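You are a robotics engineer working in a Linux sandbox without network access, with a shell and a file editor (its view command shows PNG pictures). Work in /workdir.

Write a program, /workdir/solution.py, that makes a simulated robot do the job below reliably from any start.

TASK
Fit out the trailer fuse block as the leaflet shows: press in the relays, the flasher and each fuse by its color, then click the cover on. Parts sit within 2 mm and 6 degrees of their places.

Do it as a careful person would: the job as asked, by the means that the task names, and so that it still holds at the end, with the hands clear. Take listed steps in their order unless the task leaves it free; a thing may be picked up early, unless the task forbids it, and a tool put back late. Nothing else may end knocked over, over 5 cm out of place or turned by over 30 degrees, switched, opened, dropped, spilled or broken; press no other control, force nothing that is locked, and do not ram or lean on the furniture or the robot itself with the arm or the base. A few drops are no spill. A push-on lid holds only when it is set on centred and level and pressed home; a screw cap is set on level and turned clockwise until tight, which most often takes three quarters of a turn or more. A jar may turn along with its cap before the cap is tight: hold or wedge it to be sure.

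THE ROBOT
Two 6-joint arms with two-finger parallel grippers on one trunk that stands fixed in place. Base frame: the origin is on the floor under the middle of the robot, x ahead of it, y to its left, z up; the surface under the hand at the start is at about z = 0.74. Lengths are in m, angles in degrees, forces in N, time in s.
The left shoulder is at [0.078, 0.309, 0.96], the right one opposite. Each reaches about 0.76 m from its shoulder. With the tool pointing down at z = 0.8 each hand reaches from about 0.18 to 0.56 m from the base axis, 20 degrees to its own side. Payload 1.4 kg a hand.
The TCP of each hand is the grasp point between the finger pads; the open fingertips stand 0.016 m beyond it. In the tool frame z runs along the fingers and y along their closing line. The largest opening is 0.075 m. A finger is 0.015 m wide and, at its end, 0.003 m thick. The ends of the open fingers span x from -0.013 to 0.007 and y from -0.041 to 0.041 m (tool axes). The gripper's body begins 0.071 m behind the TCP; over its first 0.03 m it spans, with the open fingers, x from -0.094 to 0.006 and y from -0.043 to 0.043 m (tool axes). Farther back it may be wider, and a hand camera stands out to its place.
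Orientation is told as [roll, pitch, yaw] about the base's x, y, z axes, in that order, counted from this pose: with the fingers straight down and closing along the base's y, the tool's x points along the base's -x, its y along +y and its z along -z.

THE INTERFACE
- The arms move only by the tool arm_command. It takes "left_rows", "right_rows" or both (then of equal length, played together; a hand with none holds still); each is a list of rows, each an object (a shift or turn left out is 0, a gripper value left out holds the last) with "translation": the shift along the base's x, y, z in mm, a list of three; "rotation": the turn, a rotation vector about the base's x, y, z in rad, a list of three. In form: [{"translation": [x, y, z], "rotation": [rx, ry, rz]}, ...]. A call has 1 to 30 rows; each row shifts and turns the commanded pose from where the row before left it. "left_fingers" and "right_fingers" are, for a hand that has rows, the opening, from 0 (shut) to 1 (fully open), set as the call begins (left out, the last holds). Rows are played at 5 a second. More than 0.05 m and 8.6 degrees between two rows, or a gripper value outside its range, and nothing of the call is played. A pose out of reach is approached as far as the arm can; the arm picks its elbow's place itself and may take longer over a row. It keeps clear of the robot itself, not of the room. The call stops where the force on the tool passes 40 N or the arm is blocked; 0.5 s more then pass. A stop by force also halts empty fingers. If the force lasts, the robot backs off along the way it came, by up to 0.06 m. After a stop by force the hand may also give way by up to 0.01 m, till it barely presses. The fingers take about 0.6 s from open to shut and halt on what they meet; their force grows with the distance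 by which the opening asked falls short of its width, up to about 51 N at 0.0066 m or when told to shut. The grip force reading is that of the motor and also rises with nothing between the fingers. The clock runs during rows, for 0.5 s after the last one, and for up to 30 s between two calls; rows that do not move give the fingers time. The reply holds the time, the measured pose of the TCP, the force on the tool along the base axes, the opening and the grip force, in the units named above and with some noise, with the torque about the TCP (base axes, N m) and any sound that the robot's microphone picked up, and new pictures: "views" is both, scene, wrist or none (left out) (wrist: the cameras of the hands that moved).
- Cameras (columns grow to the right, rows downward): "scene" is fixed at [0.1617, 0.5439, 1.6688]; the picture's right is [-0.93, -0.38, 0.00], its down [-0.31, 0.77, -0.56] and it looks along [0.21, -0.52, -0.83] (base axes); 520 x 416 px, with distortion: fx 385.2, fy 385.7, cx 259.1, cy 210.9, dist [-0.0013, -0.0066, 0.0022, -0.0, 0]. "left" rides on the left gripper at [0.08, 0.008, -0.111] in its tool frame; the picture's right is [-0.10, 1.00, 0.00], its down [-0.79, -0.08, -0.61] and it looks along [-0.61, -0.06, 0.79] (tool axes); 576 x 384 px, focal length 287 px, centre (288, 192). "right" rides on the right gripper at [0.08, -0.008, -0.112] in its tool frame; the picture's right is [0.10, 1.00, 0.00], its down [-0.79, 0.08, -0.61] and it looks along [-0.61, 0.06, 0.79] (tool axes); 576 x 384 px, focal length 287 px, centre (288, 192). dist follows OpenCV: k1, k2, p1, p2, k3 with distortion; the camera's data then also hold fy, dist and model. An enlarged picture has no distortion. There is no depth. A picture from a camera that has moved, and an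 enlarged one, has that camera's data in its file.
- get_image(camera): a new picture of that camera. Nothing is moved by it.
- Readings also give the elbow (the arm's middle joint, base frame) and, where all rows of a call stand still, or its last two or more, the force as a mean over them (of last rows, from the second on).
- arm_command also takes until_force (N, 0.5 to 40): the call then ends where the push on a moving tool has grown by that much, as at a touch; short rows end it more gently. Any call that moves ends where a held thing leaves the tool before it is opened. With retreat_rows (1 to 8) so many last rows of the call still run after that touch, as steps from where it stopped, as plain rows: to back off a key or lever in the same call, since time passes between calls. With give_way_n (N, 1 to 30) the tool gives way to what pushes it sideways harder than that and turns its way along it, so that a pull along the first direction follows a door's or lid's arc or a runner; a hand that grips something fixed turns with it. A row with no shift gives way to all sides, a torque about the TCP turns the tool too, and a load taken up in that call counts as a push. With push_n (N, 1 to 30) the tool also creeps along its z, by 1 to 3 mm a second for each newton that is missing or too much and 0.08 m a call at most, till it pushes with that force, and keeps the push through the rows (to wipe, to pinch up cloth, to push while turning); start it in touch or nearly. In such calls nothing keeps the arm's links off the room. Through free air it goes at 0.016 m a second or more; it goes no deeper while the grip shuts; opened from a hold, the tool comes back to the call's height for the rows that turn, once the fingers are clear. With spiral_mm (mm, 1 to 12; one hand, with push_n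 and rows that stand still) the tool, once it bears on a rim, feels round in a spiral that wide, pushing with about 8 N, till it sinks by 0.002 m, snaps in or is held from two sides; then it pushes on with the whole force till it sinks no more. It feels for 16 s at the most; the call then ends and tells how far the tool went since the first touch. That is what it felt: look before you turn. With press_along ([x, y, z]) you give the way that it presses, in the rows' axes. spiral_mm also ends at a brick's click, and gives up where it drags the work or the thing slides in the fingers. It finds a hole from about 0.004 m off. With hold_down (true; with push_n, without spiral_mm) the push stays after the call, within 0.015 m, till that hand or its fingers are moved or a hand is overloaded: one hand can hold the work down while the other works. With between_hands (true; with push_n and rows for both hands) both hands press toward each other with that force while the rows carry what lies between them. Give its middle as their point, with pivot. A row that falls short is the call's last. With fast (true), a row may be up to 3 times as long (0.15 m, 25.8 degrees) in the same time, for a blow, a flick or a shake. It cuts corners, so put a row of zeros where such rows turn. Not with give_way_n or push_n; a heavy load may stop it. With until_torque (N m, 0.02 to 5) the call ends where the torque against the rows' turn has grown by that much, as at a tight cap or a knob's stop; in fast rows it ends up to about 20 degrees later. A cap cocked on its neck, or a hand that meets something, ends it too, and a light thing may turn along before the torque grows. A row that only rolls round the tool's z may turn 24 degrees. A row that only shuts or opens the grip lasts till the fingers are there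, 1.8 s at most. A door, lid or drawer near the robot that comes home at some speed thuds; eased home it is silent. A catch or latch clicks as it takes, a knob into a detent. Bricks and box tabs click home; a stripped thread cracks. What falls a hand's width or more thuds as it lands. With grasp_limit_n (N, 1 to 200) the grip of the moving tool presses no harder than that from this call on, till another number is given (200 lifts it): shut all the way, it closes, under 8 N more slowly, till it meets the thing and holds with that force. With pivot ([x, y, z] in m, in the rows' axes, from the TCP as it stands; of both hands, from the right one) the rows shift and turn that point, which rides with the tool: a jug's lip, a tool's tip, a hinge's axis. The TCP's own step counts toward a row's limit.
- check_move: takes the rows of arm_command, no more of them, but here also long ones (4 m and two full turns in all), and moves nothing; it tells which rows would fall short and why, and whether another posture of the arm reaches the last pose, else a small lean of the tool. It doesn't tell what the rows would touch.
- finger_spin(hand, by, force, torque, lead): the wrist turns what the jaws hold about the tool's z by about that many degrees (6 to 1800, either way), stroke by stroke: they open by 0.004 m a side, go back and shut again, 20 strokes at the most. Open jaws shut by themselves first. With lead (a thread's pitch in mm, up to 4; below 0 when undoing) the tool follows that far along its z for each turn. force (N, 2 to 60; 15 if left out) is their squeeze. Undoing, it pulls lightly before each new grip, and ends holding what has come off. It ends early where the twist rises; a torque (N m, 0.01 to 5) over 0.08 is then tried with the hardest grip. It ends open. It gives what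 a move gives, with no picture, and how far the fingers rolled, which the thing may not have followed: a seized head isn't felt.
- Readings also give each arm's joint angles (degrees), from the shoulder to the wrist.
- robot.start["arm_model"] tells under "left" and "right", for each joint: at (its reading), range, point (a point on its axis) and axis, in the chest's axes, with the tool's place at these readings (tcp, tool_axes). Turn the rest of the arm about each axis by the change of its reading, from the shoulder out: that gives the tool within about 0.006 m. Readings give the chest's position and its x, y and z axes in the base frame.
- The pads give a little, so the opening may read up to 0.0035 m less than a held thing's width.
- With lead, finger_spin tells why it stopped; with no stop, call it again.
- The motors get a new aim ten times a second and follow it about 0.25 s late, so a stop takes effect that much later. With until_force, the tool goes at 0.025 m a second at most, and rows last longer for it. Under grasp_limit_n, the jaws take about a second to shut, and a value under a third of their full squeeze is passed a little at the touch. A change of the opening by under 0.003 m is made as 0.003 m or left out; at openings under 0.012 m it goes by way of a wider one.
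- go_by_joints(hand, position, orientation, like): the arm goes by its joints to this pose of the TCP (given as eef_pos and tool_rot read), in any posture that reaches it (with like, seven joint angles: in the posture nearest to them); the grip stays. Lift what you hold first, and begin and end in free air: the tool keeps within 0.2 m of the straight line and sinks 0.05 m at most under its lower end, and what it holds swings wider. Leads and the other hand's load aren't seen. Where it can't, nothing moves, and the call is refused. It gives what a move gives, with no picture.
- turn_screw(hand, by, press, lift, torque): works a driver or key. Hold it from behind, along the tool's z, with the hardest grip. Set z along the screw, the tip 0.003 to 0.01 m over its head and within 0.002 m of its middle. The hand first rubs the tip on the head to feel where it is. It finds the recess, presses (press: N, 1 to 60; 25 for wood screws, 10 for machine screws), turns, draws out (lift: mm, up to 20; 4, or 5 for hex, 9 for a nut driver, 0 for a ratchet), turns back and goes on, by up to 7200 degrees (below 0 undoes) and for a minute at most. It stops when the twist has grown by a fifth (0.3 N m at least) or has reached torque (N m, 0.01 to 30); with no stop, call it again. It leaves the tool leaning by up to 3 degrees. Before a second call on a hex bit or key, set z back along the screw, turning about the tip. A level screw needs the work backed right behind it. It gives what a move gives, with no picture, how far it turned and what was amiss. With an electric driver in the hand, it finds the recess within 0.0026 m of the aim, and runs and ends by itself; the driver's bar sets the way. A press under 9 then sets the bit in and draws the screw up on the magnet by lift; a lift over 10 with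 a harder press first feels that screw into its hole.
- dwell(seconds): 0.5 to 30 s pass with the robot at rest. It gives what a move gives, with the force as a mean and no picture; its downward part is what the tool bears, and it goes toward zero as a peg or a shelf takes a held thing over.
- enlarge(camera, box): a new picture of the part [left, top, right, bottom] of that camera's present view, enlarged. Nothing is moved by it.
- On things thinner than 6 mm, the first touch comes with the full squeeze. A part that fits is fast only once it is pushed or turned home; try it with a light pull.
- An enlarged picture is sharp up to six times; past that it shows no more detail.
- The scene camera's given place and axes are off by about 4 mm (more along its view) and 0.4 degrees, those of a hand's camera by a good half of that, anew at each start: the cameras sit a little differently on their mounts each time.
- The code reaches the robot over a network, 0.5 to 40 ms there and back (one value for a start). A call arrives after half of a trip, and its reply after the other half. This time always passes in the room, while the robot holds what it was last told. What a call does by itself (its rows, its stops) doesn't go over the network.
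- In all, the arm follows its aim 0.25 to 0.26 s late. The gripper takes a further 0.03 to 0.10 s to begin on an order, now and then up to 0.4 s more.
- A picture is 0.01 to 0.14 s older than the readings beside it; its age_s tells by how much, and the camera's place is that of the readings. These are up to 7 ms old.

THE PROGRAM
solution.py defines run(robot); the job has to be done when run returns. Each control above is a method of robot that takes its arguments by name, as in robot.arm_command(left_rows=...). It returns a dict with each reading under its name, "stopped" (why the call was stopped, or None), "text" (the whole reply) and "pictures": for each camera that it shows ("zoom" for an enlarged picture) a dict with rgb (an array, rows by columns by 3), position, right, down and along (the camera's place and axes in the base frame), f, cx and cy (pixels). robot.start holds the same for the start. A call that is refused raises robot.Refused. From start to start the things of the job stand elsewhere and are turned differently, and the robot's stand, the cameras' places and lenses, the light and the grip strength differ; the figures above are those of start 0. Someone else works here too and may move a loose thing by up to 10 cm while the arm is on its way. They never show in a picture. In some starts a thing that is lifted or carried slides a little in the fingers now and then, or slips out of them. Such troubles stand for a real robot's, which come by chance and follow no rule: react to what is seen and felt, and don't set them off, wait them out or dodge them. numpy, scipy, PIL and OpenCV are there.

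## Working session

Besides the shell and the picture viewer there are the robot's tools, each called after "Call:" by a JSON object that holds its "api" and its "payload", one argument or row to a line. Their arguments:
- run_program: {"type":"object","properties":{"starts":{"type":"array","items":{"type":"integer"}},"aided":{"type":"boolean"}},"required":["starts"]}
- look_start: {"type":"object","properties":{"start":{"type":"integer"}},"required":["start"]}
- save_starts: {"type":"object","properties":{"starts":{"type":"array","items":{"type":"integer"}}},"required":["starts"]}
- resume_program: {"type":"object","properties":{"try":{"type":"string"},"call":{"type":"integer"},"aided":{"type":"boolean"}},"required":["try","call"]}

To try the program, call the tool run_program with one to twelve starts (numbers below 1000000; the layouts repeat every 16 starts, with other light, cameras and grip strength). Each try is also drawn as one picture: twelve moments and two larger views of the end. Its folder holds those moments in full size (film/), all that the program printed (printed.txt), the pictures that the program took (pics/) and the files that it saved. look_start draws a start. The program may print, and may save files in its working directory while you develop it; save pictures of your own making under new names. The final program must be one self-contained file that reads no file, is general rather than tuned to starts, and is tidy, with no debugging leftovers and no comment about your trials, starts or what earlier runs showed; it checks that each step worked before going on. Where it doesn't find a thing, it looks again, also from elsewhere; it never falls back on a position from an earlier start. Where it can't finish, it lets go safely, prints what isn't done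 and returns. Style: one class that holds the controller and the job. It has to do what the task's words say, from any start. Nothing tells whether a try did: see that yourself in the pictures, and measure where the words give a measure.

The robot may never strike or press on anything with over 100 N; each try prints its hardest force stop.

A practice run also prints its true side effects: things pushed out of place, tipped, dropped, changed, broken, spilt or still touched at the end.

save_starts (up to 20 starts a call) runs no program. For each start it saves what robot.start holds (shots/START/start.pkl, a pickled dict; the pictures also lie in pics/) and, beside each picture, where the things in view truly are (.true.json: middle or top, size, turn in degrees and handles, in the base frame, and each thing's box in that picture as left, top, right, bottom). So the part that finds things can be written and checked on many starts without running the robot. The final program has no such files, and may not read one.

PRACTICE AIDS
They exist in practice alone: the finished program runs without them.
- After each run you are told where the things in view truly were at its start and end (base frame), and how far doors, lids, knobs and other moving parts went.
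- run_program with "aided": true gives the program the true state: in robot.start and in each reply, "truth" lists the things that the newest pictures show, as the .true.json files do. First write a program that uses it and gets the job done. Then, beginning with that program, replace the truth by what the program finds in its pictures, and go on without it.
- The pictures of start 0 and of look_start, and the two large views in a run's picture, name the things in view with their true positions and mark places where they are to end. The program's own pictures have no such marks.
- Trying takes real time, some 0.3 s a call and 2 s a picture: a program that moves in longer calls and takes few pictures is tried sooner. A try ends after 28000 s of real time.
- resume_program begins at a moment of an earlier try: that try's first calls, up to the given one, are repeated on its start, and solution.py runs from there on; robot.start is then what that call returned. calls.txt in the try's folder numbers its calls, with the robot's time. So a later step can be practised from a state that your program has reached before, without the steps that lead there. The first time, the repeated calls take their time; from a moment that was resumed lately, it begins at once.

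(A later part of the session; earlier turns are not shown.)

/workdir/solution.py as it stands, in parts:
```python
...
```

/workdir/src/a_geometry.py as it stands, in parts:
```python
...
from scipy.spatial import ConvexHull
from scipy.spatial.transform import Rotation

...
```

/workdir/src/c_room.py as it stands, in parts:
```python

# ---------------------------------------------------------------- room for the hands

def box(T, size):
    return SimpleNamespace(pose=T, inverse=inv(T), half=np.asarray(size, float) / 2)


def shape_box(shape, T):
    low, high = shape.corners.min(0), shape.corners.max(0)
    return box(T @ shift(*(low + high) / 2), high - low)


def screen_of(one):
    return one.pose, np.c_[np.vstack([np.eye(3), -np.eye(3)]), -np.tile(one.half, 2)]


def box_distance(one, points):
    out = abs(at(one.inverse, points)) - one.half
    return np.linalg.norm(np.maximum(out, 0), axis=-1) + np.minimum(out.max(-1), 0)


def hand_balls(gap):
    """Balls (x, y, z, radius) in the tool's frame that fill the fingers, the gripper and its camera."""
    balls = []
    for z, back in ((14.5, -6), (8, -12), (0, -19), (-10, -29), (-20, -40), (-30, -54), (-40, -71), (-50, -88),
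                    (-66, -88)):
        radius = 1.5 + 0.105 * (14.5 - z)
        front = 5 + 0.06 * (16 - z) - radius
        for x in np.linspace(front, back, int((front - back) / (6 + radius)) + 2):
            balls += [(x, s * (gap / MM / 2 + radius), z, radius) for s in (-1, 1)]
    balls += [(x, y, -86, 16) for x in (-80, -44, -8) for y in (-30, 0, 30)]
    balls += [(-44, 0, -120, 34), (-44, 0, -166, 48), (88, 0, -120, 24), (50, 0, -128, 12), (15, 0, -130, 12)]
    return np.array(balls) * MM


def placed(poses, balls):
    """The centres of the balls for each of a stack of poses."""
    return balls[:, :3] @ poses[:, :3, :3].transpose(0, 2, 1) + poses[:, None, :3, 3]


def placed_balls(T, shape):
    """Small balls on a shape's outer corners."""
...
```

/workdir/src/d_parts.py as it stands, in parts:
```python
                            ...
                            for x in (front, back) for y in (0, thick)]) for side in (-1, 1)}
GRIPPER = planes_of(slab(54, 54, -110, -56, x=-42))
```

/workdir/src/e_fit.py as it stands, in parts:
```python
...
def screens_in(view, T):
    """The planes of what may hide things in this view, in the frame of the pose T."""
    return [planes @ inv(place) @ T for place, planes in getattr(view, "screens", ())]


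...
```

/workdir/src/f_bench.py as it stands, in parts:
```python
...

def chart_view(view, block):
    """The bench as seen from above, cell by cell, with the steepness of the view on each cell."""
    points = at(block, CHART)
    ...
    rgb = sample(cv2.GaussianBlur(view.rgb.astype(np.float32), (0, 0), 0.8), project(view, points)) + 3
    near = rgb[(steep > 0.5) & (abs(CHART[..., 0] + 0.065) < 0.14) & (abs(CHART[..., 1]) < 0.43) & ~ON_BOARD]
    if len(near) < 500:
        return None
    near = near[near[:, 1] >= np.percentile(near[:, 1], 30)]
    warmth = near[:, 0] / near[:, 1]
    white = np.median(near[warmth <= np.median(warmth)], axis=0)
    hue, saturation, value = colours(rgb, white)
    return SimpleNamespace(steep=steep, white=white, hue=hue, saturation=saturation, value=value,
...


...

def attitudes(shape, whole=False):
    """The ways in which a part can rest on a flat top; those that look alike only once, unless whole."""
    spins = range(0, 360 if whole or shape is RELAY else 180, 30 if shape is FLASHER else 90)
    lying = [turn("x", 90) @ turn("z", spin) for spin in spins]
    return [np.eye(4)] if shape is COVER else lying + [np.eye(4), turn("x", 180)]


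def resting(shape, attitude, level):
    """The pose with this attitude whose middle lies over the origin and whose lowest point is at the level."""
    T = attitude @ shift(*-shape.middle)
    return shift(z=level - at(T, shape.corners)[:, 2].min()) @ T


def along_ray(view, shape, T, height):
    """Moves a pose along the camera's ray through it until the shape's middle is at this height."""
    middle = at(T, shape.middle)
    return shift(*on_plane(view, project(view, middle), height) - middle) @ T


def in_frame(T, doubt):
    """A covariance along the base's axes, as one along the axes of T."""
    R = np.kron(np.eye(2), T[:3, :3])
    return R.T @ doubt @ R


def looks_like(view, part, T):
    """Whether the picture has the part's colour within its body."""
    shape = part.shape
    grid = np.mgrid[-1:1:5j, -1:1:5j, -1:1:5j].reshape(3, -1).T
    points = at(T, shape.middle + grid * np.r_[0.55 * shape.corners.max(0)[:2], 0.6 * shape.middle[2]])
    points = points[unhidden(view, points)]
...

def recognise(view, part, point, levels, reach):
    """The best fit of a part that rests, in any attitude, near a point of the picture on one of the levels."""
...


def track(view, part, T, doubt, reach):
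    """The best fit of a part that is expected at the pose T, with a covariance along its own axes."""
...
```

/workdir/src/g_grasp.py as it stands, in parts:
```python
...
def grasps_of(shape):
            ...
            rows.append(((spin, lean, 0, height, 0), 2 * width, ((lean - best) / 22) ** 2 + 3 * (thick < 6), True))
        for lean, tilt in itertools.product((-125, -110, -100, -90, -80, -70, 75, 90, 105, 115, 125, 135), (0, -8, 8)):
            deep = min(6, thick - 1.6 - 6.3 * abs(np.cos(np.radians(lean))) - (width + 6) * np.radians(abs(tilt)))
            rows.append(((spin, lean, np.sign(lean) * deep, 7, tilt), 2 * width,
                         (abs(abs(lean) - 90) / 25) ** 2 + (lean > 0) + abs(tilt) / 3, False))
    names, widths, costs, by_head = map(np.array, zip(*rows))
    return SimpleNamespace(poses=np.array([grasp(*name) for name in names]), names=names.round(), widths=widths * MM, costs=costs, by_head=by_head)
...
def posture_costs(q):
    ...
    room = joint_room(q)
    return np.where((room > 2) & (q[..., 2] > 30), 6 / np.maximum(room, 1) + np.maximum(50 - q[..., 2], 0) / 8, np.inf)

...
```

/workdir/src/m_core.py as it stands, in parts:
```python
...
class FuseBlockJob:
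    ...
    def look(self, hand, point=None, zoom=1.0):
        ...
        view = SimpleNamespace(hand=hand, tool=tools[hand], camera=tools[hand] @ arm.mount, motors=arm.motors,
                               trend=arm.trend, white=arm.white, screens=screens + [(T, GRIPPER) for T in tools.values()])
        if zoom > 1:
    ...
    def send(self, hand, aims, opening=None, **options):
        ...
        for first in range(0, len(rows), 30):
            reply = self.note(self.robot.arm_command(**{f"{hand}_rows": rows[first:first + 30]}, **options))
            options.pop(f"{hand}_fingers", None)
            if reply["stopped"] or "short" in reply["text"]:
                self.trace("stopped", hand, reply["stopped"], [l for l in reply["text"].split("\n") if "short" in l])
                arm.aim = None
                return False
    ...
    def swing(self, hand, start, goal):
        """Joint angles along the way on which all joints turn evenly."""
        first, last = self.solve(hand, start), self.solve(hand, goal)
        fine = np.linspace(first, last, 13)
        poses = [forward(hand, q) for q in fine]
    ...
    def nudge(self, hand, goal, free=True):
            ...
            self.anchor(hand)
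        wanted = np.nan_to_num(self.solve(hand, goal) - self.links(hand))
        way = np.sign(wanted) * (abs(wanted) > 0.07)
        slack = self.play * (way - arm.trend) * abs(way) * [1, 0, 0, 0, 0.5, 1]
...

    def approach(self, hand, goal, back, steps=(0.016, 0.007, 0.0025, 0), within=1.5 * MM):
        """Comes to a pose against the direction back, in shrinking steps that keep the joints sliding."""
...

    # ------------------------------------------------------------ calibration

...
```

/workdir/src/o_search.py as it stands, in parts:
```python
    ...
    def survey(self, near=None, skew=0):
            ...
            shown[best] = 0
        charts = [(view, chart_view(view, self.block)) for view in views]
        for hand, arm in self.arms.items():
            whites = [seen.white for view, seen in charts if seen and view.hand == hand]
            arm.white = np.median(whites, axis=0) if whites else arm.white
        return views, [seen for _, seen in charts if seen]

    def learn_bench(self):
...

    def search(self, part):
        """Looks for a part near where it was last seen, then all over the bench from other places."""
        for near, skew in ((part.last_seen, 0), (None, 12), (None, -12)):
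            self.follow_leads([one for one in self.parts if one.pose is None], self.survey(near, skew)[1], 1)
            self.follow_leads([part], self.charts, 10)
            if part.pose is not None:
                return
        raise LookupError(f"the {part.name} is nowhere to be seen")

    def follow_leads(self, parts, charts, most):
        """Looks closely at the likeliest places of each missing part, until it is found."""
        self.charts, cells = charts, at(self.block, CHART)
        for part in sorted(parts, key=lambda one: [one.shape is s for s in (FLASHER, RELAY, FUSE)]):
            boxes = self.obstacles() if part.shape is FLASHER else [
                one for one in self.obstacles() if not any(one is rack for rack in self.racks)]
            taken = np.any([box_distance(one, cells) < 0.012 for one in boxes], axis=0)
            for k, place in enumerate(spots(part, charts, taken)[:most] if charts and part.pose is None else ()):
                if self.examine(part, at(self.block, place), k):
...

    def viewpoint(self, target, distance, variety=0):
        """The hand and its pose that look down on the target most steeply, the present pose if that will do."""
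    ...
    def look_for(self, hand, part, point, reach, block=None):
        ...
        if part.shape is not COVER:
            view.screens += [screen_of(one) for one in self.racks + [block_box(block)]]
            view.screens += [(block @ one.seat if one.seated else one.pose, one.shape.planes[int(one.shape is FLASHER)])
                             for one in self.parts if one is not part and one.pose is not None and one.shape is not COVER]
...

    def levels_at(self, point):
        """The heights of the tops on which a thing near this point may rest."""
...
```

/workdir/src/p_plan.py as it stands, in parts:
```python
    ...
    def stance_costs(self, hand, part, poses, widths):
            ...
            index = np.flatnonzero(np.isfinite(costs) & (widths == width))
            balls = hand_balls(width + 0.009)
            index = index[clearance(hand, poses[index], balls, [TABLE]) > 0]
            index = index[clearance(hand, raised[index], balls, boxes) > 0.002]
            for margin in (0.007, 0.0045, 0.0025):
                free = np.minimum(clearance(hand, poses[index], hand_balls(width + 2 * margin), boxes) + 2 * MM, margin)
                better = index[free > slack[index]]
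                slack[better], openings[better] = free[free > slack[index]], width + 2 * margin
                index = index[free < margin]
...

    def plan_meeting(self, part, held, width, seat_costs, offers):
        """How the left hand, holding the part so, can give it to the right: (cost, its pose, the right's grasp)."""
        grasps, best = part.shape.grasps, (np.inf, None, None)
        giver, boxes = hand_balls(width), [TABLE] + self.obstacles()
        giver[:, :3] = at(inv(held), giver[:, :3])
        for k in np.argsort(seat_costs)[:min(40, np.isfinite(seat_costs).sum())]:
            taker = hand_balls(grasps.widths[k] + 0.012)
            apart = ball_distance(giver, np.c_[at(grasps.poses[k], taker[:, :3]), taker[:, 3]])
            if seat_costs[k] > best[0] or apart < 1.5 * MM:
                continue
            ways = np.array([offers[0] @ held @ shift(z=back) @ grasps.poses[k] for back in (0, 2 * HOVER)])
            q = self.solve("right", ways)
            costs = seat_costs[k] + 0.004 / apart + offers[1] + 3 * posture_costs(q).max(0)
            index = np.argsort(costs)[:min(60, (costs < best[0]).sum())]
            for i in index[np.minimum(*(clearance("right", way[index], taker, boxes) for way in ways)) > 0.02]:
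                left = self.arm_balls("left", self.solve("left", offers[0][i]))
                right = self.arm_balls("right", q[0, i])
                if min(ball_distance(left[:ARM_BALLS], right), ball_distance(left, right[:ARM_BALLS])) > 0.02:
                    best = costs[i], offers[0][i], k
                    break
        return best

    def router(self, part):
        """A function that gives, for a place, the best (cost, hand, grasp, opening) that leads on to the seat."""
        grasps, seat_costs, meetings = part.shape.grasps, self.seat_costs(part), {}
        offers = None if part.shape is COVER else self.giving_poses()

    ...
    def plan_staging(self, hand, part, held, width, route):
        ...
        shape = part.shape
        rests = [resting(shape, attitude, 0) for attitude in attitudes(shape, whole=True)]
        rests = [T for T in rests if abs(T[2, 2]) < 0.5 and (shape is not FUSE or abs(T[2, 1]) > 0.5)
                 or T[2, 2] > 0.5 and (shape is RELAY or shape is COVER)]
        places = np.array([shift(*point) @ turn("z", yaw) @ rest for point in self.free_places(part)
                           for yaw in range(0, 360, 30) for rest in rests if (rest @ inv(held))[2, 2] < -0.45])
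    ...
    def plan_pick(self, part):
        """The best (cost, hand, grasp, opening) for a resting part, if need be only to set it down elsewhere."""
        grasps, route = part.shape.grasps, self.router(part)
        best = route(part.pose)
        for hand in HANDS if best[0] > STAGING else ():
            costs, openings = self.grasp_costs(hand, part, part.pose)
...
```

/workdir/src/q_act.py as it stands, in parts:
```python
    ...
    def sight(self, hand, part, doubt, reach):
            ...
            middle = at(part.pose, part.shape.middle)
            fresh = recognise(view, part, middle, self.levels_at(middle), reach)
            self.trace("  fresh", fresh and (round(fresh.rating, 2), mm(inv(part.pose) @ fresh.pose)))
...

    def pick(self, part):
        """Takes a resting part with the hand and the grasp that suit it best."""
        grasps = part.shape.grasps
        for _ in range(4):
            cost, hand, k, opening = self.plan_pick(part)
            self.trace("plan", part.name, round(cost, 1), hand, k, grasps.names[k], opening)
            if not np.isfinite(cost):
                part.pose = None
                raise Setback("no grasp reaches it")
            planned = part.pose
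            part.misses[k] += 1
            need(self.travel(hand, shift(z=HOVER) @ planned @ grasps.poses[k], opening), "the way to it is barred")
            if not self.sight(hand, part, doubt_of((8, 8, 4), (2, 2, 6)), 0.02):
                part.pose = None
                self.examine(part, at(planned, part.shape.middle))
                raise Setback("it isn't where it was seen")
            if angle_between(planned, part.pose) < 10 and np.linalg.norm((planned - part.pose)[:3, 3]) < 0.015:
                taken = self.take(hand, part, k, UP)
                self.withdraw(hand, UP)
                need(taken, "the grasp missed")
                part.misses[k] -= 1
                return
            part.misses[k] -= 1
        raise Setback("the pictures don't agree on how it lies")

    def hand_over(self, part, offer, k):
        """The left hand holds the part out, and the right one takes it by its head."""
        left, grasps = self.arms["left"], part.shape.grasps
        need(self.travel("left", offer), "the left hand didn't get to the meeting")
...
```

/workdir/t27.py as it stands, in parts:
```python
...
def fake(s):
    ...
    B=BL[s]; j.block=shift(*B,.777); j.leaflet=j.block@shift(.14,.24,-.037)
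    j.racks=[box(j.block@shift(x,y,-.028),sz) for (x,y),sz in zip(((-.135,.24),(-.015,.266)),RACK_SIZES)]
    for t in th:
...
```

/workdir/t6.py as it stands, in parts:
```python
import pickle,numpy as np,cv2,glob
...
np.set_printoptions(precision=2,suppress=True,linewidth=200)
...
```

```bash
cd /workdir; cp -r src src_018; python3 - <<'E'
import re
def sub(path, old, new, count=1):
    s=open(path).read(); assert s.count(old)>=1, (path, old[:60]); open(path,'w').write(s.replace(old,new,count))
open('src/c_room.py','w').write('''

# ---------------------------------------------------------------- room for the hands

def box(T, size):
    return SimpleNamespace(pose=T, inverse=inv(T), half=np.asarray(size, float) / 2, top=T[2, 3] + size[2] / 2)


def shape_box(shape, T):
    low, high = shape.corners.min(0), shape.corners.max(0)
    return box(T @ shift(*(low + high) / 2), high - low)


def block_box(block):
    return box(block @ shift(z=-BLOCK_HEIGHT), (0.113, 0.219, 2 * BLOCK_HEIGHT))


def box_distance(one, points):
    out = abs(at(one.inverse, points)) - one.half
    return np.linalg.norm(np.maximum(out, 0), axis=-1) + np.minimum(out.max(-1), 0)


def beside_box(one, point):
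    """How far a point is outside a box's footprint; below zero inside."""
    return (abs(at(one.inverse, point)) - one.half)[:2].max()


def finger_balls():
    balls = []
    for z, back in ((14.5, -6), (8, -12), (0, -19), (-10, -29), (-20, -40), (-30, -54), (-40, -71), (-50, -88),
                    (-66, -88)):
        radius = 1.5 + 0.105 * (14.5 - z)
        front = 5 + 0.06 * (16 - z) - radius
        for x in np.linspace(front, back, int((front - back) / (6 + radius)) + 2):
            balls += [(x, s * radius, z, radius) for s in (-1, 1)]
    return np.array(balls) * MM


FINGER_BALLS = finger_balls()
BODY_BALLS = np.array([(x, y, -86, 16) for x in (-80, -44, -8) for y in (-30, 0, 30)]
                      + [(-44, 0, -120, 34), (-44, 0, -166, 48), (88, 0, -120, 24), (50, 0, -128, 12),
                         (15, 0, -130, 12)]) * MM
LINK_BALLS = 12
TABLE = box(shift(0.5, 0, TABLE_Z - 0.1), (3, 3, 0.2))
CLUTTER = box(shift(z=0.04) @ TABLE.pose, 2 * TABLE.half)       # as high as the parts that haven't been noticed
STAND = [box(shift(0.04, 0, 0.83), (0.26, 0.89, 0.085))] + [box(shift(0.06, y, 0.95), (0.13, 0.12, 0.3))
                                                            for y in (-0.3, 0.3)]
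LEAFLET_LEAN = 25


def hand_balls(gap):
    """Balls (x, y, z, radius) in the tool's frame that fill the fingers, the gripper and its camera."""
    return np.vstack([FINGER_BALLS + np.sign(FINGER_BALLS) * [0, gap / 2, 0, 0], BODY_BALLS])


def corner_balls(shape):
    return np.c_[shape.hull, np.full(len(shape.hull), MM)]


def link_balls(hand, q):
    joints = chain(hand, q)[1]
    return np.array([(*(a + (b - a) * t), 0.05) for a, b in zip(joints[1:4], joints[2:5]) for t in (0.25, 0.5, 0.75, 1)])


def moved(T, balls):
    return np.c_[at(T, balls[:, :3]), balls[:, 3]]


def placed(poses, balls):
    """The centres of the balls for each of a stack of poses."""
    return balls[:, :3] @ poses[:, :3, :3].transpose(0, 2, 1) + poses[:, None, :3, 3]


def ball_distance(first, second):
    return (cdist(first[:, :3], second[:, :3]) - first[:, 3:] - second[:, 3]).min()


def clearances(hand, poses, balls, boxes):
    """For a stack of tool poses, the distance of the hand and the wrist from each box, up to 5 cm."""
    along = poses[:, :3, 2]
    wrist = poses[:, :3, 3] - LINKS[5, 0] * along + LINKS[5, 2] * poses[:, :3, 0]
    across = unit(np.cross([0, 0, 1.0], wrist - SHOULDER * [1, -SIDE[hand], 1]))
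    normal = unit(np.cross(along, across))
    motors = np.stack([wrist + 0.06 * normal, wrist - LINKS[3, 0] * np.cross(across, normal)], 1)
    centres, radii = np.concatenate([placed(poses, balls), motors], 1), np.r_[balls[:, 3], 0.04, 0.05]
    out = np.full((len(poses), len(boxes)), 0.05)
    for k, one in enumerate(boxes):
        near = box_distance(one, poses[:, :3, 3] - 0.11 * along) < 0.25
        out[near, k] = (box_distance(one, centres[near]) - radii).min(1, initial=0.05)
    return out


def clearance(hand, poses, balls, boxes):
    return clearances(hand, poses, balls, boxes).min(1)


def clearance_of(shape, T, boxes):
    """The least distance of a part from the boxes."""
    own = shape_box(shape, T)
    points = at(own.pose, np.mgrid[-1:1:5j, -1:1:9j, -1:1:3j].reshape(3, -1).T * own.half)
    return min(box_distance(one, points).min() for one in boxes)
''')
sub('src/a_geometry.py','from scipy.spatial.transform','from scipy.spatial.distance import cdist\nfrom scipy.spatial.transform')
# screens
sub('src/e_fit.py','''    return [planes @ inv(place) @ T for place, planes in getattr(view, "screens", ())]
''','''    screens = [planes @ inv(place) @ T for place, planes in view.screens]
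    for top in view.tops:
        plugged = T[2, 2] > 0.9 and box_distance(top, T[:3, 3]) < 0.008
        sides = np.c_[np.vstack([np.eye(3), -np.eye(3)]), 3 * MM - np.tile(top.half, 2)]
        screens.append(SOCKET if plugged else sides @ top.inverse @ T)
    return screens
''')
sub('src/d_parts.py','GRIPPER = planes_of(slab(54, 54, -110, -56, x=-42))\n','GRIPPER = planes_of(slab(54, 54, -110, -56, x=-42))\nSOCKET = planes_of(slab(40, 40, -20, -0.3))\n')
sub('src/m_core.py','trend=arm.trend, white=arm.white, screens=','trend=arm.trend, white=arm.white, tops=[],\n                               screens=')
sub('src/o_search.py','            view.screens += [screen_of(one) for one in self.racks + [block_box(block)]]\n','            view.tops = self.racks + [block_box(block)]\n')
s=open('src/f_bench.py').read()
a=s.index('def attitudes'); b=s.index('def along_ray')
s=s[:a]+'''def attitudes(shape, whole=False):
    """The ways in which a part can rest on a flat top; those that look alike only once, unless whole."""
    spins = range(0, 360 if whole or shape is RELAY else 180, 30 if shape is FLASHER else 90)
    lying = [turn("x", 90) @ turn("z", spin) for spin in spins] * (shape is not COVER)
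    return lying + [np.eye(4)] * (shape is RELAY or shape is COVER) + [turn("x", 180)] * (shape is RELAY or shape is FLASHER)


def steady(shape, T):
    """Whether a part would be laid down in this attitude: not on its head, nor a fuse on its edge."""
    return T[2, 2] > -0.5 and (shape is not FUSE or abs(T[2, 1]) > 0.5)


def resting(shape, attitude, level):
    """The pose with this attitude whose middle lies over the origin and whose lowest point is at the level."""
    T = attitude @ shift(*-shape.middle)
    return shift(z=level - at(T, shape.corners)[:, 2].min()) @ T


def settled(shape, T, tops):
    """The pose nearest to T in which the part lies on one of the tops or is plugged into it."""
    up, middle = T[2, :3], at(T, shape.middle)
    flat = unit(up * [1, 1, 0] if shape is FLASHER and abs(up[2]) < 0.7 else np.where(abs(up) == abs(up).max(), up, 0))
    attitude = pose(T[:3, :3] @ rot(np.cross(flat, up)))
    rests = [resting(shape, attitude, top.top) for top in tops if beside_box(top, middle) < 0.01]
    rests += [shift(z=top.top) @ attitude for top in tops
              if beside_box(top, middle) < 0.01 and top is not TABLE and flat[2] > 0.5]
    return shift(*middle[:2]) @ min(rests, key=lambda rest: abs(rest[2, 3] - T[2, 3]))


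'''+s[b:]
a=s.index('def recognise'); b=s.index('def track')
s=s[:a]+'''def rests_in(view, shape, point, reach):
    """How a part may rest near a point: (its pose over the origin, the top under it, whether that is usual)."""
    rests = []
    for top in [TABLE] + [one for one in view.tops if beside_box(one, point) < reach]:
        rests += [(resting(shape, T, top.top), top, top is TABLE and steady(shape, T)) for T in attitudes(shape)]
        rests += [(shift(z=top.top), top, top is not view.tops[-1])] if top is not TABLE else []
    return rests


def recognise(view, part, point, reach):
    """The best fit of a part that rests, in any attitude, near a point of the picture."""
    shape, found, fits = part.shape, {True: [], False: []}, []
    yaws = range(0, 180, 3) if shape is COVER else range(0, 360, 12)
    for rest, top, usual in rests_in(view, shape, point, reach):
        height = at(rest, shape.middle)[2]
        place = shift(*on_plane(view, project(view, point), height)[:2])
        matches = match_outline(view, shape, [place @ turn("z", yaw) @ rest for yaw in yaws], reach)
        for score, T in sorted(matches, key=lambda match: -match[0])[:3]:
            T = along_ray(view, shape, T, height)
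            middle = at(T, shape.middle)
            if all(beside_box(one, middle) * (1 if one is top else -1) < 0.01 for one in view.tops):
                found[usual].append((score, T))
    for usual, matches in found.items():
        starts = [T for _, T in sorted(matches, key=lambda match: -match[0])[:8 if usual else 4]]
        fit = best_fit(view, part, [(T, T, in_frame(T, doubt_of((4, 4, 3), (4, 4, 10)))) for T in starts])
        if fit:
            fit.rating -= 0.1 * (not usual)
            fits.append(fit)
    return max(fits, key=lambda one: one.rating, default=None)


'''+s[b:]
open('src/f_bench.py','w').write(s)

# grasps
sub('src/g_grasp.py','''        for lean, tilt in itertools.product((-125, -110, -100, -90, -80, -70, 75, 90, 105, 115, 125, 135), (0, -8, 8)):
            deep = min(6, thick - 1.6 - 6.3 * abs(np.cos(np.radians(lean))) - (width + 6) * np.radians(abs(tilt)))
            rows.append(((spin, lean, np.sign(lean) * deep, 7, tilt), 2 * width,
                         (abs(abs(lean) - 90) / 25) ** 2 + (lean > 0) + abs(tilt) / 3, False))
''','''        for lean, (tilt, most) in itertools.product(
                (-135, -125, -110, -100, -90, -80, -70, -62, 62, 75, 90, 105, 115, 125, 135),
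                ((0, 6), (0, 2.5)) if shape is FLASHER else ((0, 6), (-8, 6), (8, 6))):
            deep = min(most, thick - 1.6 - 6.3 * abs(np.cos(np.radians(lean))) - (width + 6) * np.radians(abs(tilt)))
            rows.append(((spin, lean, np.sign(lean) * deep, 7, tilt), 2 * width,
                         (abs(abs(lean) - 90) / 25) ** 2 + (lean > 0) + abs(tilt) / 3 + (most < 6), False))
''')
sub('src/g_grasp.py','(q[..., 2] > 30), 6 / np.maximum(room, 1) + np.maximum(50 - q[..., 2], 0) / 8','(q[..., 2] > 36), 6 / np.maximum(room, 1) + np.maximum(56 - q[..., 2], 0) / 6')

# motion
s=open('src/m_core.py').read()
a=s.index('    def approach'); b=s.index('    # ------------------------------------------------------------ calibration')
s=s[:a]+'''    def approach(self, hand, goal, back):
        """Comes to a pose against the direction back, in shrinking steps that keep the joints sliding."""
        aside = short = np.inf
        for distance, tries in ((0.016, 1), (0.008, 1), (0.004, 3), (0, 3)):
            for _ in range(tries):
                if not self.nudge(hand, shift(*back * distance) @ goal, free=distance > 0):
                    return False
                miss = at(self.tool(hand), TIP) - at(goal, TIP) - back * distance
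                aside, short = np.linalg.norm(np.cross(miss, back)), abs(miss @ back)
                self.trace("approach", hand, distance, (miss / MM).round(1))
                if aside < 1.8 * MM and (distance or short < 1.6 * MM):
                    break
        return max(aside, short) < 3.5 * MM

    def travel(self, hand, goal, opening=None, beside=False):
        """Goes to a pose by the lowest way that keeps clear of the bench. The other arm makes room, unless beside."""
        other, start, ends = OTHER[hand], self.tool(hand), np.array([self.links(hand), self.solve(hand, goal)])
        balls, boxes = self.loaded_hand(hand, max(self.gap(hand), opening or 0)), [CLUTTER] + self.obstacles()
        if joint_room(ends[1]) < 0:
            return False

        def apart(path):
            there = self.arm_balls(other, self.links(other), self.loaded_hand(other, self.gap(other)))
            return min(ball_distance(self.arm_balls(hand, q, balls), there) for q in path)

        def room_on(path):
            room = clearances(hand, np.array([self.pose_at(hand, q) for q in path]), balls, boxes).min(0)
            return np.r_[room, apart(path) - 0.008 if beside else 1]

        needed, ways = np.minimum(0.022, room_on(ends) - 0.002), []
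        raised = [[shift(z=max(0, level - T[2, 3])) @ T for T in (start, goal)] for level in (0.85, 0.89, 0.94, 1.0)]
        for stops in [[]] + raised + [[raised[k][0], via[hand], raised[k][1]] for via in (REST, AWAY) for k in (0, 2)]:
            stops = [start] + [T for T in stops if joint_room(self.solve(hand, T)) > 1] + [goal]
            path = np.vstack([self.swing(hand, a, b) for a, b in zip(stops, stops[1:]) if not np.allclose(a, b)]
                             or ends[1:])
            room = room_on(np.vstack([path, (path + np.vstack([ends[0], path[:-1]])) / 2]))
            ways.append(((room - needed).min(), (room >= np.minimum(needed, 0.006)).all(), path))
            if ways[-1][0] >= 0:
                break
        spare, passable, path = max(ways, key=lambda way: (way[1], way[0]))
        self.trace("travel", hand, goal[:3, 3].round(3), "ways", len(ways), "rows", len(path), "spare %.3f %.3f" % (spare, needed.min()), passable)
        if passable and not beside and apart(path) < 0.05:
            self.travel(other, AWAY[other], beside=True)
            passable = apart(path) > min(0.02, apart(ends[:1]) - 0.002)
        return passable and self.follow(hand, path, opening=opening)

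    def loaded_hand(self, hand, gap):
        arm = self.arms[hand]
        return np.vstack([hand_balls(gap)] + ([moved(arm.held, corner_balls(arm.load.shape))] if arm.load else []))

    def arm_balls(self, hand, links, balls):
        """Balls in the base frame that fill the arm's links, and then the hand's."""
        return moved(shift(*self.arms[hand].base), np.vstack([link_balls(hand, links), moved(forward(hand, links), balls)]))

'''+s[b:]
s=s.replace('''        wanted = np.nan_to_num(self.solve(hand, goal) - self.links(hand))
''','''        wanted = self.solve(hand, goal) - self.links(hand)
        if np.isnan(wanted).any():
            return False
''')
s=s.replace('''        first, last = self.solve(hand, start), self.solve(hand, goal)
''','''        first, last = self.solve(hand, start), self.solve(hand, goal)
''')
s=s.replace('''            reply = self.note(self.robot.arm_command(**{f"{hand}_rows": rows[first:first + 30]}, **options))
''','''            try:
                reply = self.note(self.robot.arm_command(**{f"{hand}_rows": rows[first:first + 30]}, **options))
            except self.robot.Refused as refusal:
                reply = {"stopped": refusal, "text": ""}
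''')
open('src/m_core.py','w').write(s)

s=open('src/p_plan.py').read()
a=s.index('    def plan_meeting'); b=s.index('    def router')
s=s[:a]+'''    def plan_meeting(self, part, held, width, seat_costs, offers):
        """How the left hand, holding the part so, can give it to the right: (cost, its pose, the right's grasp)."""
        grasps, best, boxes = part.shape.grasps, (np.inf, None, None), [TABLE] + self.obstacles()
        giver = moved(inv(held), hand_balls(width))
        leaving = np.vstack([moved(inv(held) @ shift(z=-back), hand_balls(width + 0.012)) for back in (0, 0.008, 0.02)])
        for k in np.argsort(seat_costs)[:min(60, np.isfinite(seat_costs).sum())]:
            taker = hand_balls(grasps.widths[k] + 0.012)
            coming = np.vstack([moved(shift(z=back) @ grasps.poses[k], taker) for back in (0, 0.008, 0.02)])
            apart = min(ball_distance(giver, coming),
                        ball_distance(np.vstack([giver, leaving]), moved(grasps.poses[k], hand_balls(grasps.widths[k]))))
            if seat_costs[k] > best[0] or apart < 2 * MM:
                continue
            ways = np.array([offers[0] @ held @ shift(z=back) @ grasps.poses[k] for back in (0, 2 * HOVER)])
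            q = self.solve("right", ways)
            costs = seat_costs[k] + (0.005 / apart) ** 2 + offers[1] + 3 * posture_costs(q).max(0)
            index = np.argsort(costs)[:min(60, (costs < best[0]).sum())]
            for i in index[np.minimum(*(clearance("right", way[index], taker, boxes) for way in ways)) > 0.02]:
                left = self.arm_balls("left", self.solve("left", offers[0][i]), hand_balls(width))
                right = self.arm_balls("right", q[0, i], taker)
                if min(ball_distance(left[:LINK_BALLS], right), ball_distance(left, right[:LINK_BALLS])) > 0.025:
                    best = costs[i], offers[0][i], k
                    self.apart = apart  # trace
                    break
        return best

'''+s[b:]
s=s.replace('''        rests = [resting(shape, attitude, 0) for attitude in attitudes(shape, whole=True)]
        rests = [T for T in rests if abs(T[2, 2]) < 0.5 and (shape is not FUSE or abs(T[2, 1]) > 0.5)
                 or T[2, 2] > 0.5 and (shape is RELAY or shape is COVER)]
''','''        rests = [resting(shape, attitude, 0) for attitude in attitudes(shape, whole=True) if steady(shape, attitude)]
''')
s=s.replace('''            index = index[clearance(hand, poses[index], balls, [TABLE]) > 0]
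            index = index[clearance(hand, raised[index], balls, boxes) > 0.002]
            for margin in (0.007, 0.0045, 0.0025):
                free = np.minimum(clearance(hand, poses[index], hand_balls(width + 2 * margin), boxes) + 2 * MM, margin)
''','''            index = index[clearance(hand, raised[index], balls, boxes) > 0.002]
            for margin in (0.007, 0.0045, 0.0025):
                room = clearances(hand, poses[index], hand_balls(width + 2 * margin), [TABLE] + boxes)
                free = np.minimum(room[:, 1:].min(1) + 2 * MM, margin) * (room[:, 0] > 0.7 * MM)
''')
s=s.replace('''            balls = hand_balls(width + 0.009)
            index = index[clearance(hand, raised[index], balls, boxes) > 0.002]
''','''            index = index[clearance(hand, raised[index], hand_balls(width + 0.009), boxes) > 0.002]
''')
s=s.replace('''        grasps, route = part.shape.grasps, self.router(part)
        best = route(part.pose)
''','''        grasps, route = part.shape.grasps, self.router(part)
        best = route(part.pose)
''')
open('src/p_plan.py','w').write(s)

s=open('src/o_search.py').read()
a=s.index('    def levels_at')
s=s[:a]+'''    def tops(self):
        return [TABLE] + self.racks + [block_box(self.block)]

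    def identify(self, hand, part, point, reach):
        """Notes the part's pose if the hand's camera shows it resting near the point."""
        view = self.look_for(hand, part, point, reach)
        fit = recognise(view, part, point, reach)
        view.fit = fit  # trace
        self.trace("identify", part.name, hand, point.round(3), fit and (round(fit.rating, 2), mm(fit.pose)))
        if not fit or fit.rating < CONVINCING or self.claimed(part, at(fit.pose, part.shape.middle)):
            return False
        part.pose, part.last_seen = settled(part.shape, fit.pose, self.tops()), fit.pose[:3, 3]
        return True

    def claimed(self, part, point):
        """Whether another part is known to be at this point."""
        return any(np.linalg.norm((point - at(one.pose, one.shape.middle))[:2]) < (0.012 if one.shape is FUSE else 0.024)
                   for one in self.parts if one is not part and one.pose is not None and one.shape is not COVER)

    def leads(self, part, charts):
        """The likeliest places of the part on the charts."""
        boxes = [one for one in self.obstacles(but=part)
                 if part.shape is FLASHER or not any(one is rack for rack in self.racks)]
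        taken = np.any([box_distance(one, at(self.block, CHART)) < 0.012 for one in boxes], axis=0)
        return [point for point in at(self.block, spots(part, charts, taken)) if not self.claimed(part, point)]

    def examine(self, part, point, variety=0):
        """Looks from close by whether the part is near a point."""
        hand, T = self.viewpoint(point, 0.36 if part.shape is COVER else 0.22, variety)
        if hand is None or not (np.allclose(T, self.tool(hand)) or self.travel(hand, T, WIDEST)):
            return False
        if part.shape is COVER:
            return self.identify(hand, part, point, 0.07)
        near = [lead for lead in self.leads(part, [chart_view(self.look(hand), self.block, self.arms[hand].white)])
                if np.linalg.norm((lead - point)[:2]) < 0.045]
        return self.identify(hand, part, near[0] if near else point, 0.022)
'''
a=s.index('    def search'); b=s.index('    def viewpoint')
s=s[:a]+'''    def search(self, part):
        """Looks for a part near where it was last seen, then all over the bench from other places."""
        for near, skew in ((part.last_seen, 0), (None, 12), (None, -12)):
            charts = self.survey(near, skew)[1]
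            self.follow_leads([part], charts, 4 if near is not None else 10)
            if part.pose is not None:
                return
        raise LookupError(f"the {part.name} is nowhere to be seen")

    def follow_leads(self, parts, charts, most):
        """Looks closely at the likeliest places of each missing part, until it is found."""
        for part in sorted(parts, key=lambda one: [one.shape is s for s in (FLASHER, RELAY, FUSE)]):
            for k, lead in enumerate(self.leads(part, charts)[:most] if charts else ()):
                if self.examine(part, lead, k):
                    break

'''+s[b:]
open('src/o_search.py','w').write(s)

sub('src/f_bench.py','''def chart_view(view, block):
''','''def chart_view(view, block, white=None):
''')
sub('src/f_bench.py','''    near = rgb[(steep > 0.5) & (abs(CHART[..., 0] + 0.065) < 0.14) & (abs(CHART[..., 1]) < 0.43) & ~ON_BOARD]
    if len(near) < 500:
        return None
    near = near[near[:, 1] >= np.percentile(near[:, 1], 30)]
    warmth = near[:, 0] / near[:, 1]
    white = np.median(near[warmth <= np.median(warmth)], axis=0)
''','''    near = rgb[(steep > 0.5) & (abs(CHART[..., 0] + 0.065) < 0.14) & (abs(CHART[..., 1]) < 0.43) & ~ON_BOARD]
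    white = view.white
    if len(near) > 500:
        near = near[near[:, 1] >= np.percentile(near[:, 1], 30)]
        warmth = near[:, 0] / near[:, 1]
        white = np.median(near[warmth <= np.median(warmth)], axis=0)
''')
sub('src/f_bench.py','def chart_view(view, block, white=None):','def chart_view(view, block):')
sub('src/o_search.py','chart_view(self.look(hand), self.block, self.arms[hand].white)','chart_view(self.look(hand), self.block)')
sub('src/o_search.py','''        charts = [(view, chart_view(view, self.block)) for view in views]
        for hand, arm in self.arms.items():
            whites = [seen.white for view, seen in charts if seen and view.hand == hand]
            arm.white = np.median(whites, axis=0) if whites else arm.white
        return views, [seen for _, seen in charts if seen]
''','''        charts = [chart_view(view, self.block) for view in views]
        for hand, arm in self.arms.items():
            whites = [seen.white for view, seen in zip(views, charts) if view.hand == hand]
            arm.white = np.median(whites, axis=0) if whites else arm.white
        return views, charts
''')
sub('src/q_act.py','fresh = recognise(view, part, middle, self.levels_at(middle), reach)','fresh = recognise(view, part, middle, reach)')
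s=open('src/q_act.py').read()
a=s.index('    def pick'); b=s.index('    def hand_over')
s=s[:a]+'''    def pick(self, part):
        """Takes a resting part with the hand and the grasp that suit it best."""
        grasps = part.shape.grasps
        for _ in range(4):
            planned = part.pose = settled(part.shape, part.pose, self.tops())
            cost, hand, k, opening = self.plan_pick(part)
            self.trace("plan", part.name, round(cost, 1), hand, k, grasps.names[k], opening)
            if not np.isfinite(cost):
                part.pose = None
                raise Setback("no grasp reaches it")
            part.misses[k] += 1
            need(self.travel(hand, shift(z=HOVER) @ planned @ grasps.poses[k], opening), "the way to it is barred")
            if not self.sight(hand, part, doubt_of((8, 8, 4), (2, 2, 6)), 0.02):
                part.pose = None
                self.examine(part, at(planned, part.shape.middle))
                raise Setback("it isn't where it was seen")
            place = settled(part.shape, part.pose, self.tops())
            if (angle_between(planned, place) < 10 and np.linalg.norm((planned - place)[:3, 3]) < 0.015
                    and np.isfinite(self.grasp_costs(hand, part, place, np.arange(len(grasps.costs)) == k)[0][k])):
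                taken = self.take(hand, part, k, UP)
                self.withdraw(hand, UP)
                need(taken, "the grasp missed")
                part.misses[k] -= 1
                return
            part.misses[k] -= 0.7
        raise Setback("the pictures don't agree on how it lies")

'''+s[b:]
open('src/q_act.py','w').write(s)
E
./build.sh; python3 -c "import job"; sed -i "s/j.racks=\[box/j.racks=[box/" t27.py; timeout 550 python3 t27.py 0 1 2 3 12 15
```

```text
0 le:6l,7l,7l,8l ri:1r fl:9l,10r re:0r gr:4l,6l ye:11r,8l pu:5l,6l bl:6l,4l or:0r co:1r 30s
1 le:6l,5l,4l,6l ri:4l,5l,4l,4l fl:6l,7l re:14l,8l gr:4l,6l ye:0r pu:6l,4l bl:9l,8l or:6l,4l co:1r 35s
2 le:8l,13l,9l,9l ri:6l fl:4l,4l re:6l,4l gr:7l,5l ye:15l,18r pu:4l,4l bl:6l,4l or:5l,6l co:2r 26s
3 le:4l,7l,6l,4l ri:4l,4l,4l,5l fl:6l,5l re:6l,5l gr:5l,6l ye:6l,5l pu:0r bl:8l,7l or:7l,10r co:1r 44s
12 le:4l,4l,4l,4l ri:17l,14l,13l,15l fl:6l,9l re:2r gr:13l,8l ye:8l,13l pu:infr,14l bl:10l,8l or:15l,9l co:1r 51s
15 le:9l,5l,4l,8l ri:1r fl:8l,8r re:4l,4l gr:8l,6l ye:8l,13r pu:11l,7l bl:4l,6l or:19r,22r co:10r 19s
```

```bash
cd /workdir; cat t26.py | head -40
grep -n "about" runs/017_start32/solution.py
```

```text
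from tr import *
ims=[]
for d in sorted(glob.glob('runs/017_*')):
    A=[v for v in pickle.load(open(d+'/views.pkl','rb')) if v.who=='body' and not hasattr(v,'about')]; B=pickle.load(open(d+'/state_end.pkl','rb'))['block']
    t=[t for t in truth_of(int(d[-2:])) if 'can' in t['name']][0]; P=np.array(t['centre'])
    for v in A:
        c=chart_view(v,B)
        if c is None or unit(v.camera[:3,3]-P)[2]*unhidden(v,P[None])[0]<.7: continue
        u=project(v,P); im=cv2.resize(cv2.getRectSubPix(v.rgb[...,::-1].copy(),(64,64),tuple(map(float,u))),None,fx=1.8,fy=1.8,interpolation=cv2.INTER_CUBIC)
        ok=any(n is None and np.linalg.norm(on_plane(v,project(v,at(B,p)),P[2]+.005)[:2]-P[:2])<.02 for n,p,s in spots(c))
        cv2.putText(im,d[-2:]+('' if ok else ' MISS'),(1,10),0,.4,(0,255,255)); ims.append(im)
mont(ims,11,1)
21:                j.look(h,P,1.4 if 'cover' in t['name'] else min(6,d/.075)).about=t
```

```bash
cd /workdir; cat > t28.py <<'E'
# recognise on old zoom views with the new code
from dbg import *
from tr import SH,mid,truth_poses
from show import overlay,mont
import glob
def colour(v,P):
    best=(0,None)
    uv=project(v,P+np.mgrid[-4:5:2,-4:5:2,0:9:4].reshape(3,-1).T*MM)
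    h,s,val=colours(sample(v.rgb,uv)[None]+3.,v.white)[:,0]
    return max(HUES,key=lambda c:has_hue(h,s,c,.4).mean())
ims=[]
for d in sorted(glob.glob('runs/017_*'))[int(sys.argv[1]):int(sys.argv[2])]:
    V=pickle.load(open(d+'/views.pkl','rb')); B=pickle.load(open(d+'/state_end.pkl','rb'))['block']
    racks=[box(B@shift(x,y,-.028),sz) for (x,y),sz in zip(((-.135,.24),(-.015,.266)),RACK_SIZES)]
    A=[v for v in V if v.who=='body' and not hasattr(v,'about')]
    for v in V: v.tops=[]; v.white=np.full(3,150.); v.screens=getattr(v,'screens',[])
    W={h:np.median([chart_view(v,B).white for v in A if v.hand==h],axis=0) for h in HANDS}
    o=[]
    for v in V:
        if not hasattr(v,'about') or 'cover' in v.about['name']: continue
        t=v.about; v.tops=racks+[block_box(B)]; v.white=W[v.hand]; P=np.array(t['centre']); sh=SH[t['name']]
        part=SimpleNamespace(shape=sh,colour=colour(v,P) if sh is FUSE else None)
        f=recognise(v,part,P+[.004,-.004,0],.022)
        if f:
            T=settled(sh,f.pose,[TABLE]+v.tops); e=(at(T,mid(sh))-P)/MM
            a=min(angle_between(T,U@turn('z',k)) for U in truth_poses(t) for k in (range(0,360,5) if sh is FLASHER else (0,90,180,270) if sh is RELAY else (0,180)))
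            bad=f.rating<.42 or a>6 or abs(e[2])>2.5 or abs(e).max()>12
            o.append('%s%s%.2f'%(t['name'][:2],'R' if t['tilt']<20 else '',f.rating)+('!(%.0f,%.0f,%.0f|%.0f)'%(*e,a) if bad else ''))
        else: bad=True; o.append(t['name'][:2]+' None')
        if bad: ims.append(overlay(v,[(sh,f.pose)] if f else [],1,d[-2:]+' '+o[-1]))
    print(d[-2:],*o,flush=True)
if ims: mont(ims,4,.55)
E
(python3 t28.py 0 6 > /tmp/o1; cp v/a.png v/b.png) & python3 t28.py 6 12 > /tmp/o2; cp v/a.png v/c.png; wait; cat /tmp/o1 /tmp/o2
```

```text
32 ma0.72 maR0.70 ma0.75 ma0.79 maR0.60 ma0.80 cuR0.71 cu0.60 fl0.73!(1,1,0|87)
33 fl0.55!(-5,-1,0|81) ma0.65 ma0.70 cu0.60 ma0.72 ma0.77 ma0.78 cu0.58 maR0.40!(-3,-1,-1|2)
34 ma0.72 ma0.72 ma0.64 ma0.67 cu0.62 ma None ma0.64 fl0.61!(-4,12,0|76) cuR0.80!(-3,9,-6|1)
35 ma0.72 ma0.71 ma0.83 maR0.44 ma0.76 cu0.49 cu0.69 ma0.64 fl0.45!(-5,-3,0|76)
36 ma0.77 ma0.72 cu0.73 ma0.76 ma0.73 ma0.63 ma0.62 cu0.51 fl0.47!(-3,5,0|90)
37 ma0.74 maR0.71 ma0.78 ma0.61 ma0.78 fl0.55!(1,0,0|82) cu0.58 ma0.67 cu0.79
38 ma0.62 ma0.61 ma0.79 ma0.80 ma0.69 ma0.66 cuR0.67 fl0.58!(-3,4,0|79) cu0.64
39 ma0.73 ma0.70 cu0.62 fl0.63!(4,-4,0|81) ma0.76 ma0.74 ma0.50 cu0.80 ma0.78 ma0.68
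41 ma0.72 fl0.67!(-1,1,0|87) ma0.76 maR0.55 ma0.67 ma0.73 ma0.42 cuR0.73 cuR0.62
44 maR0.03!(-4,0,9|90) ma0.68 ma0.64 cu0.58!(7,1,-4|13) fl0.45!(1,1,0|87) ma0.54 cu0.57 ma0.65 ma0.66
46 maR0.68 ma0.78 ma0.79 ma0.82 maR0.75 cu0.62 fl0.76!(2,-3,0|88) ma0.69 cu0.67 ma0.39!(-8,5,1|3)
47 ma0.74 fl0.66!(3,-5,0|87) ma0.70 ma0.67 ma0.80 ma0.72 ma0.66 cuR0.87 cu0.68
```

View /workdir/v/b.png

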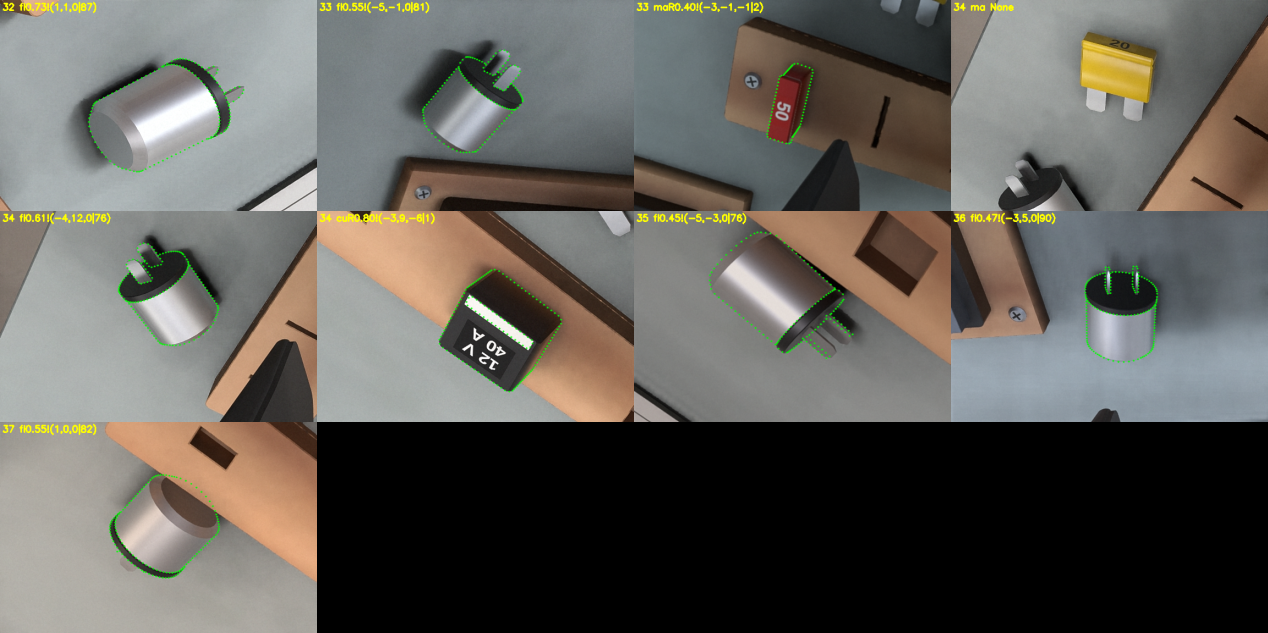

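View /workdir/v/c.png

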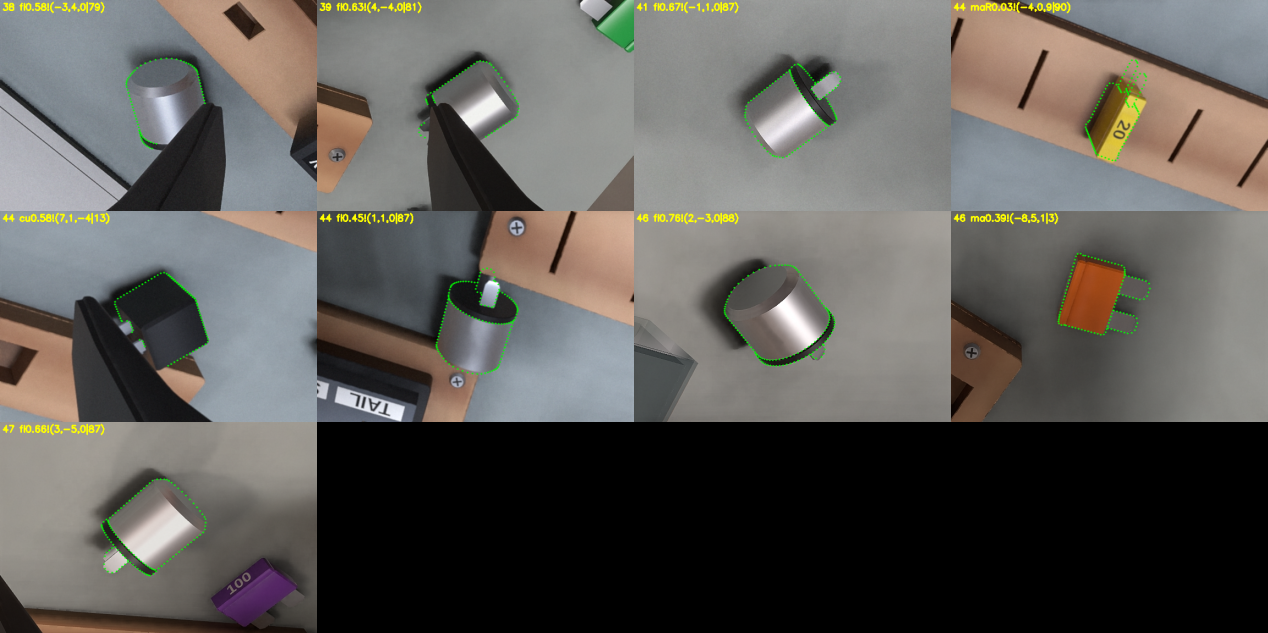

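```bash
cd /workdir; python3 - <<'E'
from dbg import *
from tr import SH,mid,truth_poses
for s,k in((34,5),(44,0)):
    d=f'runs/017_start{s}'
    V=pickle.load(open(d+'/views.pkl','rb')); B=pickle.load(open(d+'/state_end.pkl','rb'))['block']
    A=[v for v in V if v.who=='body' and not hasattr(v,'about')]
    for v in V: v.tops=[]; v.white=np.full(3,150.); v.screens=getattr(v,'screens',[])
    W={h:np.median([chart_view(v,B).white for v in A if v.hand==h],axis=0) for h in HANDS}
    v=[v for v in V if hasattr(v,'about') and 'cover' not in v.about['name']][k]; P=np.array(v.about['centre'])
    uv=project(v,P+np.mgrid[-4:5:4,-4:5:4,0:9:8].reshape(3,-1).T*MM)
    print(s,W[v.hand],colours(sample(v.rgb,uv)[None]+3.,W[v.hand])[:,0].round(2))
E
```

```text
34 [171.067 176.452 175.029] [[354.11 338.69 324.79   9.7    5.49 344.5   47.1   13.6   23.58  47.1   34.    35.8  253.23 357.81  26.05  82.98 342.57  51.28]
 [  0.03   0.     0.03   0.03   0.05   0.03   0.02   0.02   0.02   0.02   0.01   0.02   0.01   0.02   0.02   0.01   0.01   0.01]
 [  1.17   0.85   1.14   0.91   0.47   1.17   0.84   0.87   0.81   0.84   0.7    0.8    0.79   0.81   0.78   0.8    1.08   0.77]]
44 [166.782 178.503 186.478] [[23.88 32.45 34.38 36.55 35.   44.73 22.83 31.46 35.26 35.48 34.65 45.33 23.63 32.8  35.15 35.05 36.92 43.88]
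 [ 0.52  0.76  0.79  0.81  0.71  0.66  0.54  0.76  0.79  0.8   0.76  0.74  0.58  0.79  0.82  0.78  0.79  0.7 ]
 [ 0.37  0.58  0.62  0.67  0.75  1.39  0.34  0.55  0.61  0.66  0.68  1.36  0.29  0.52  0.59  0.63  0.68  0.68]]
```

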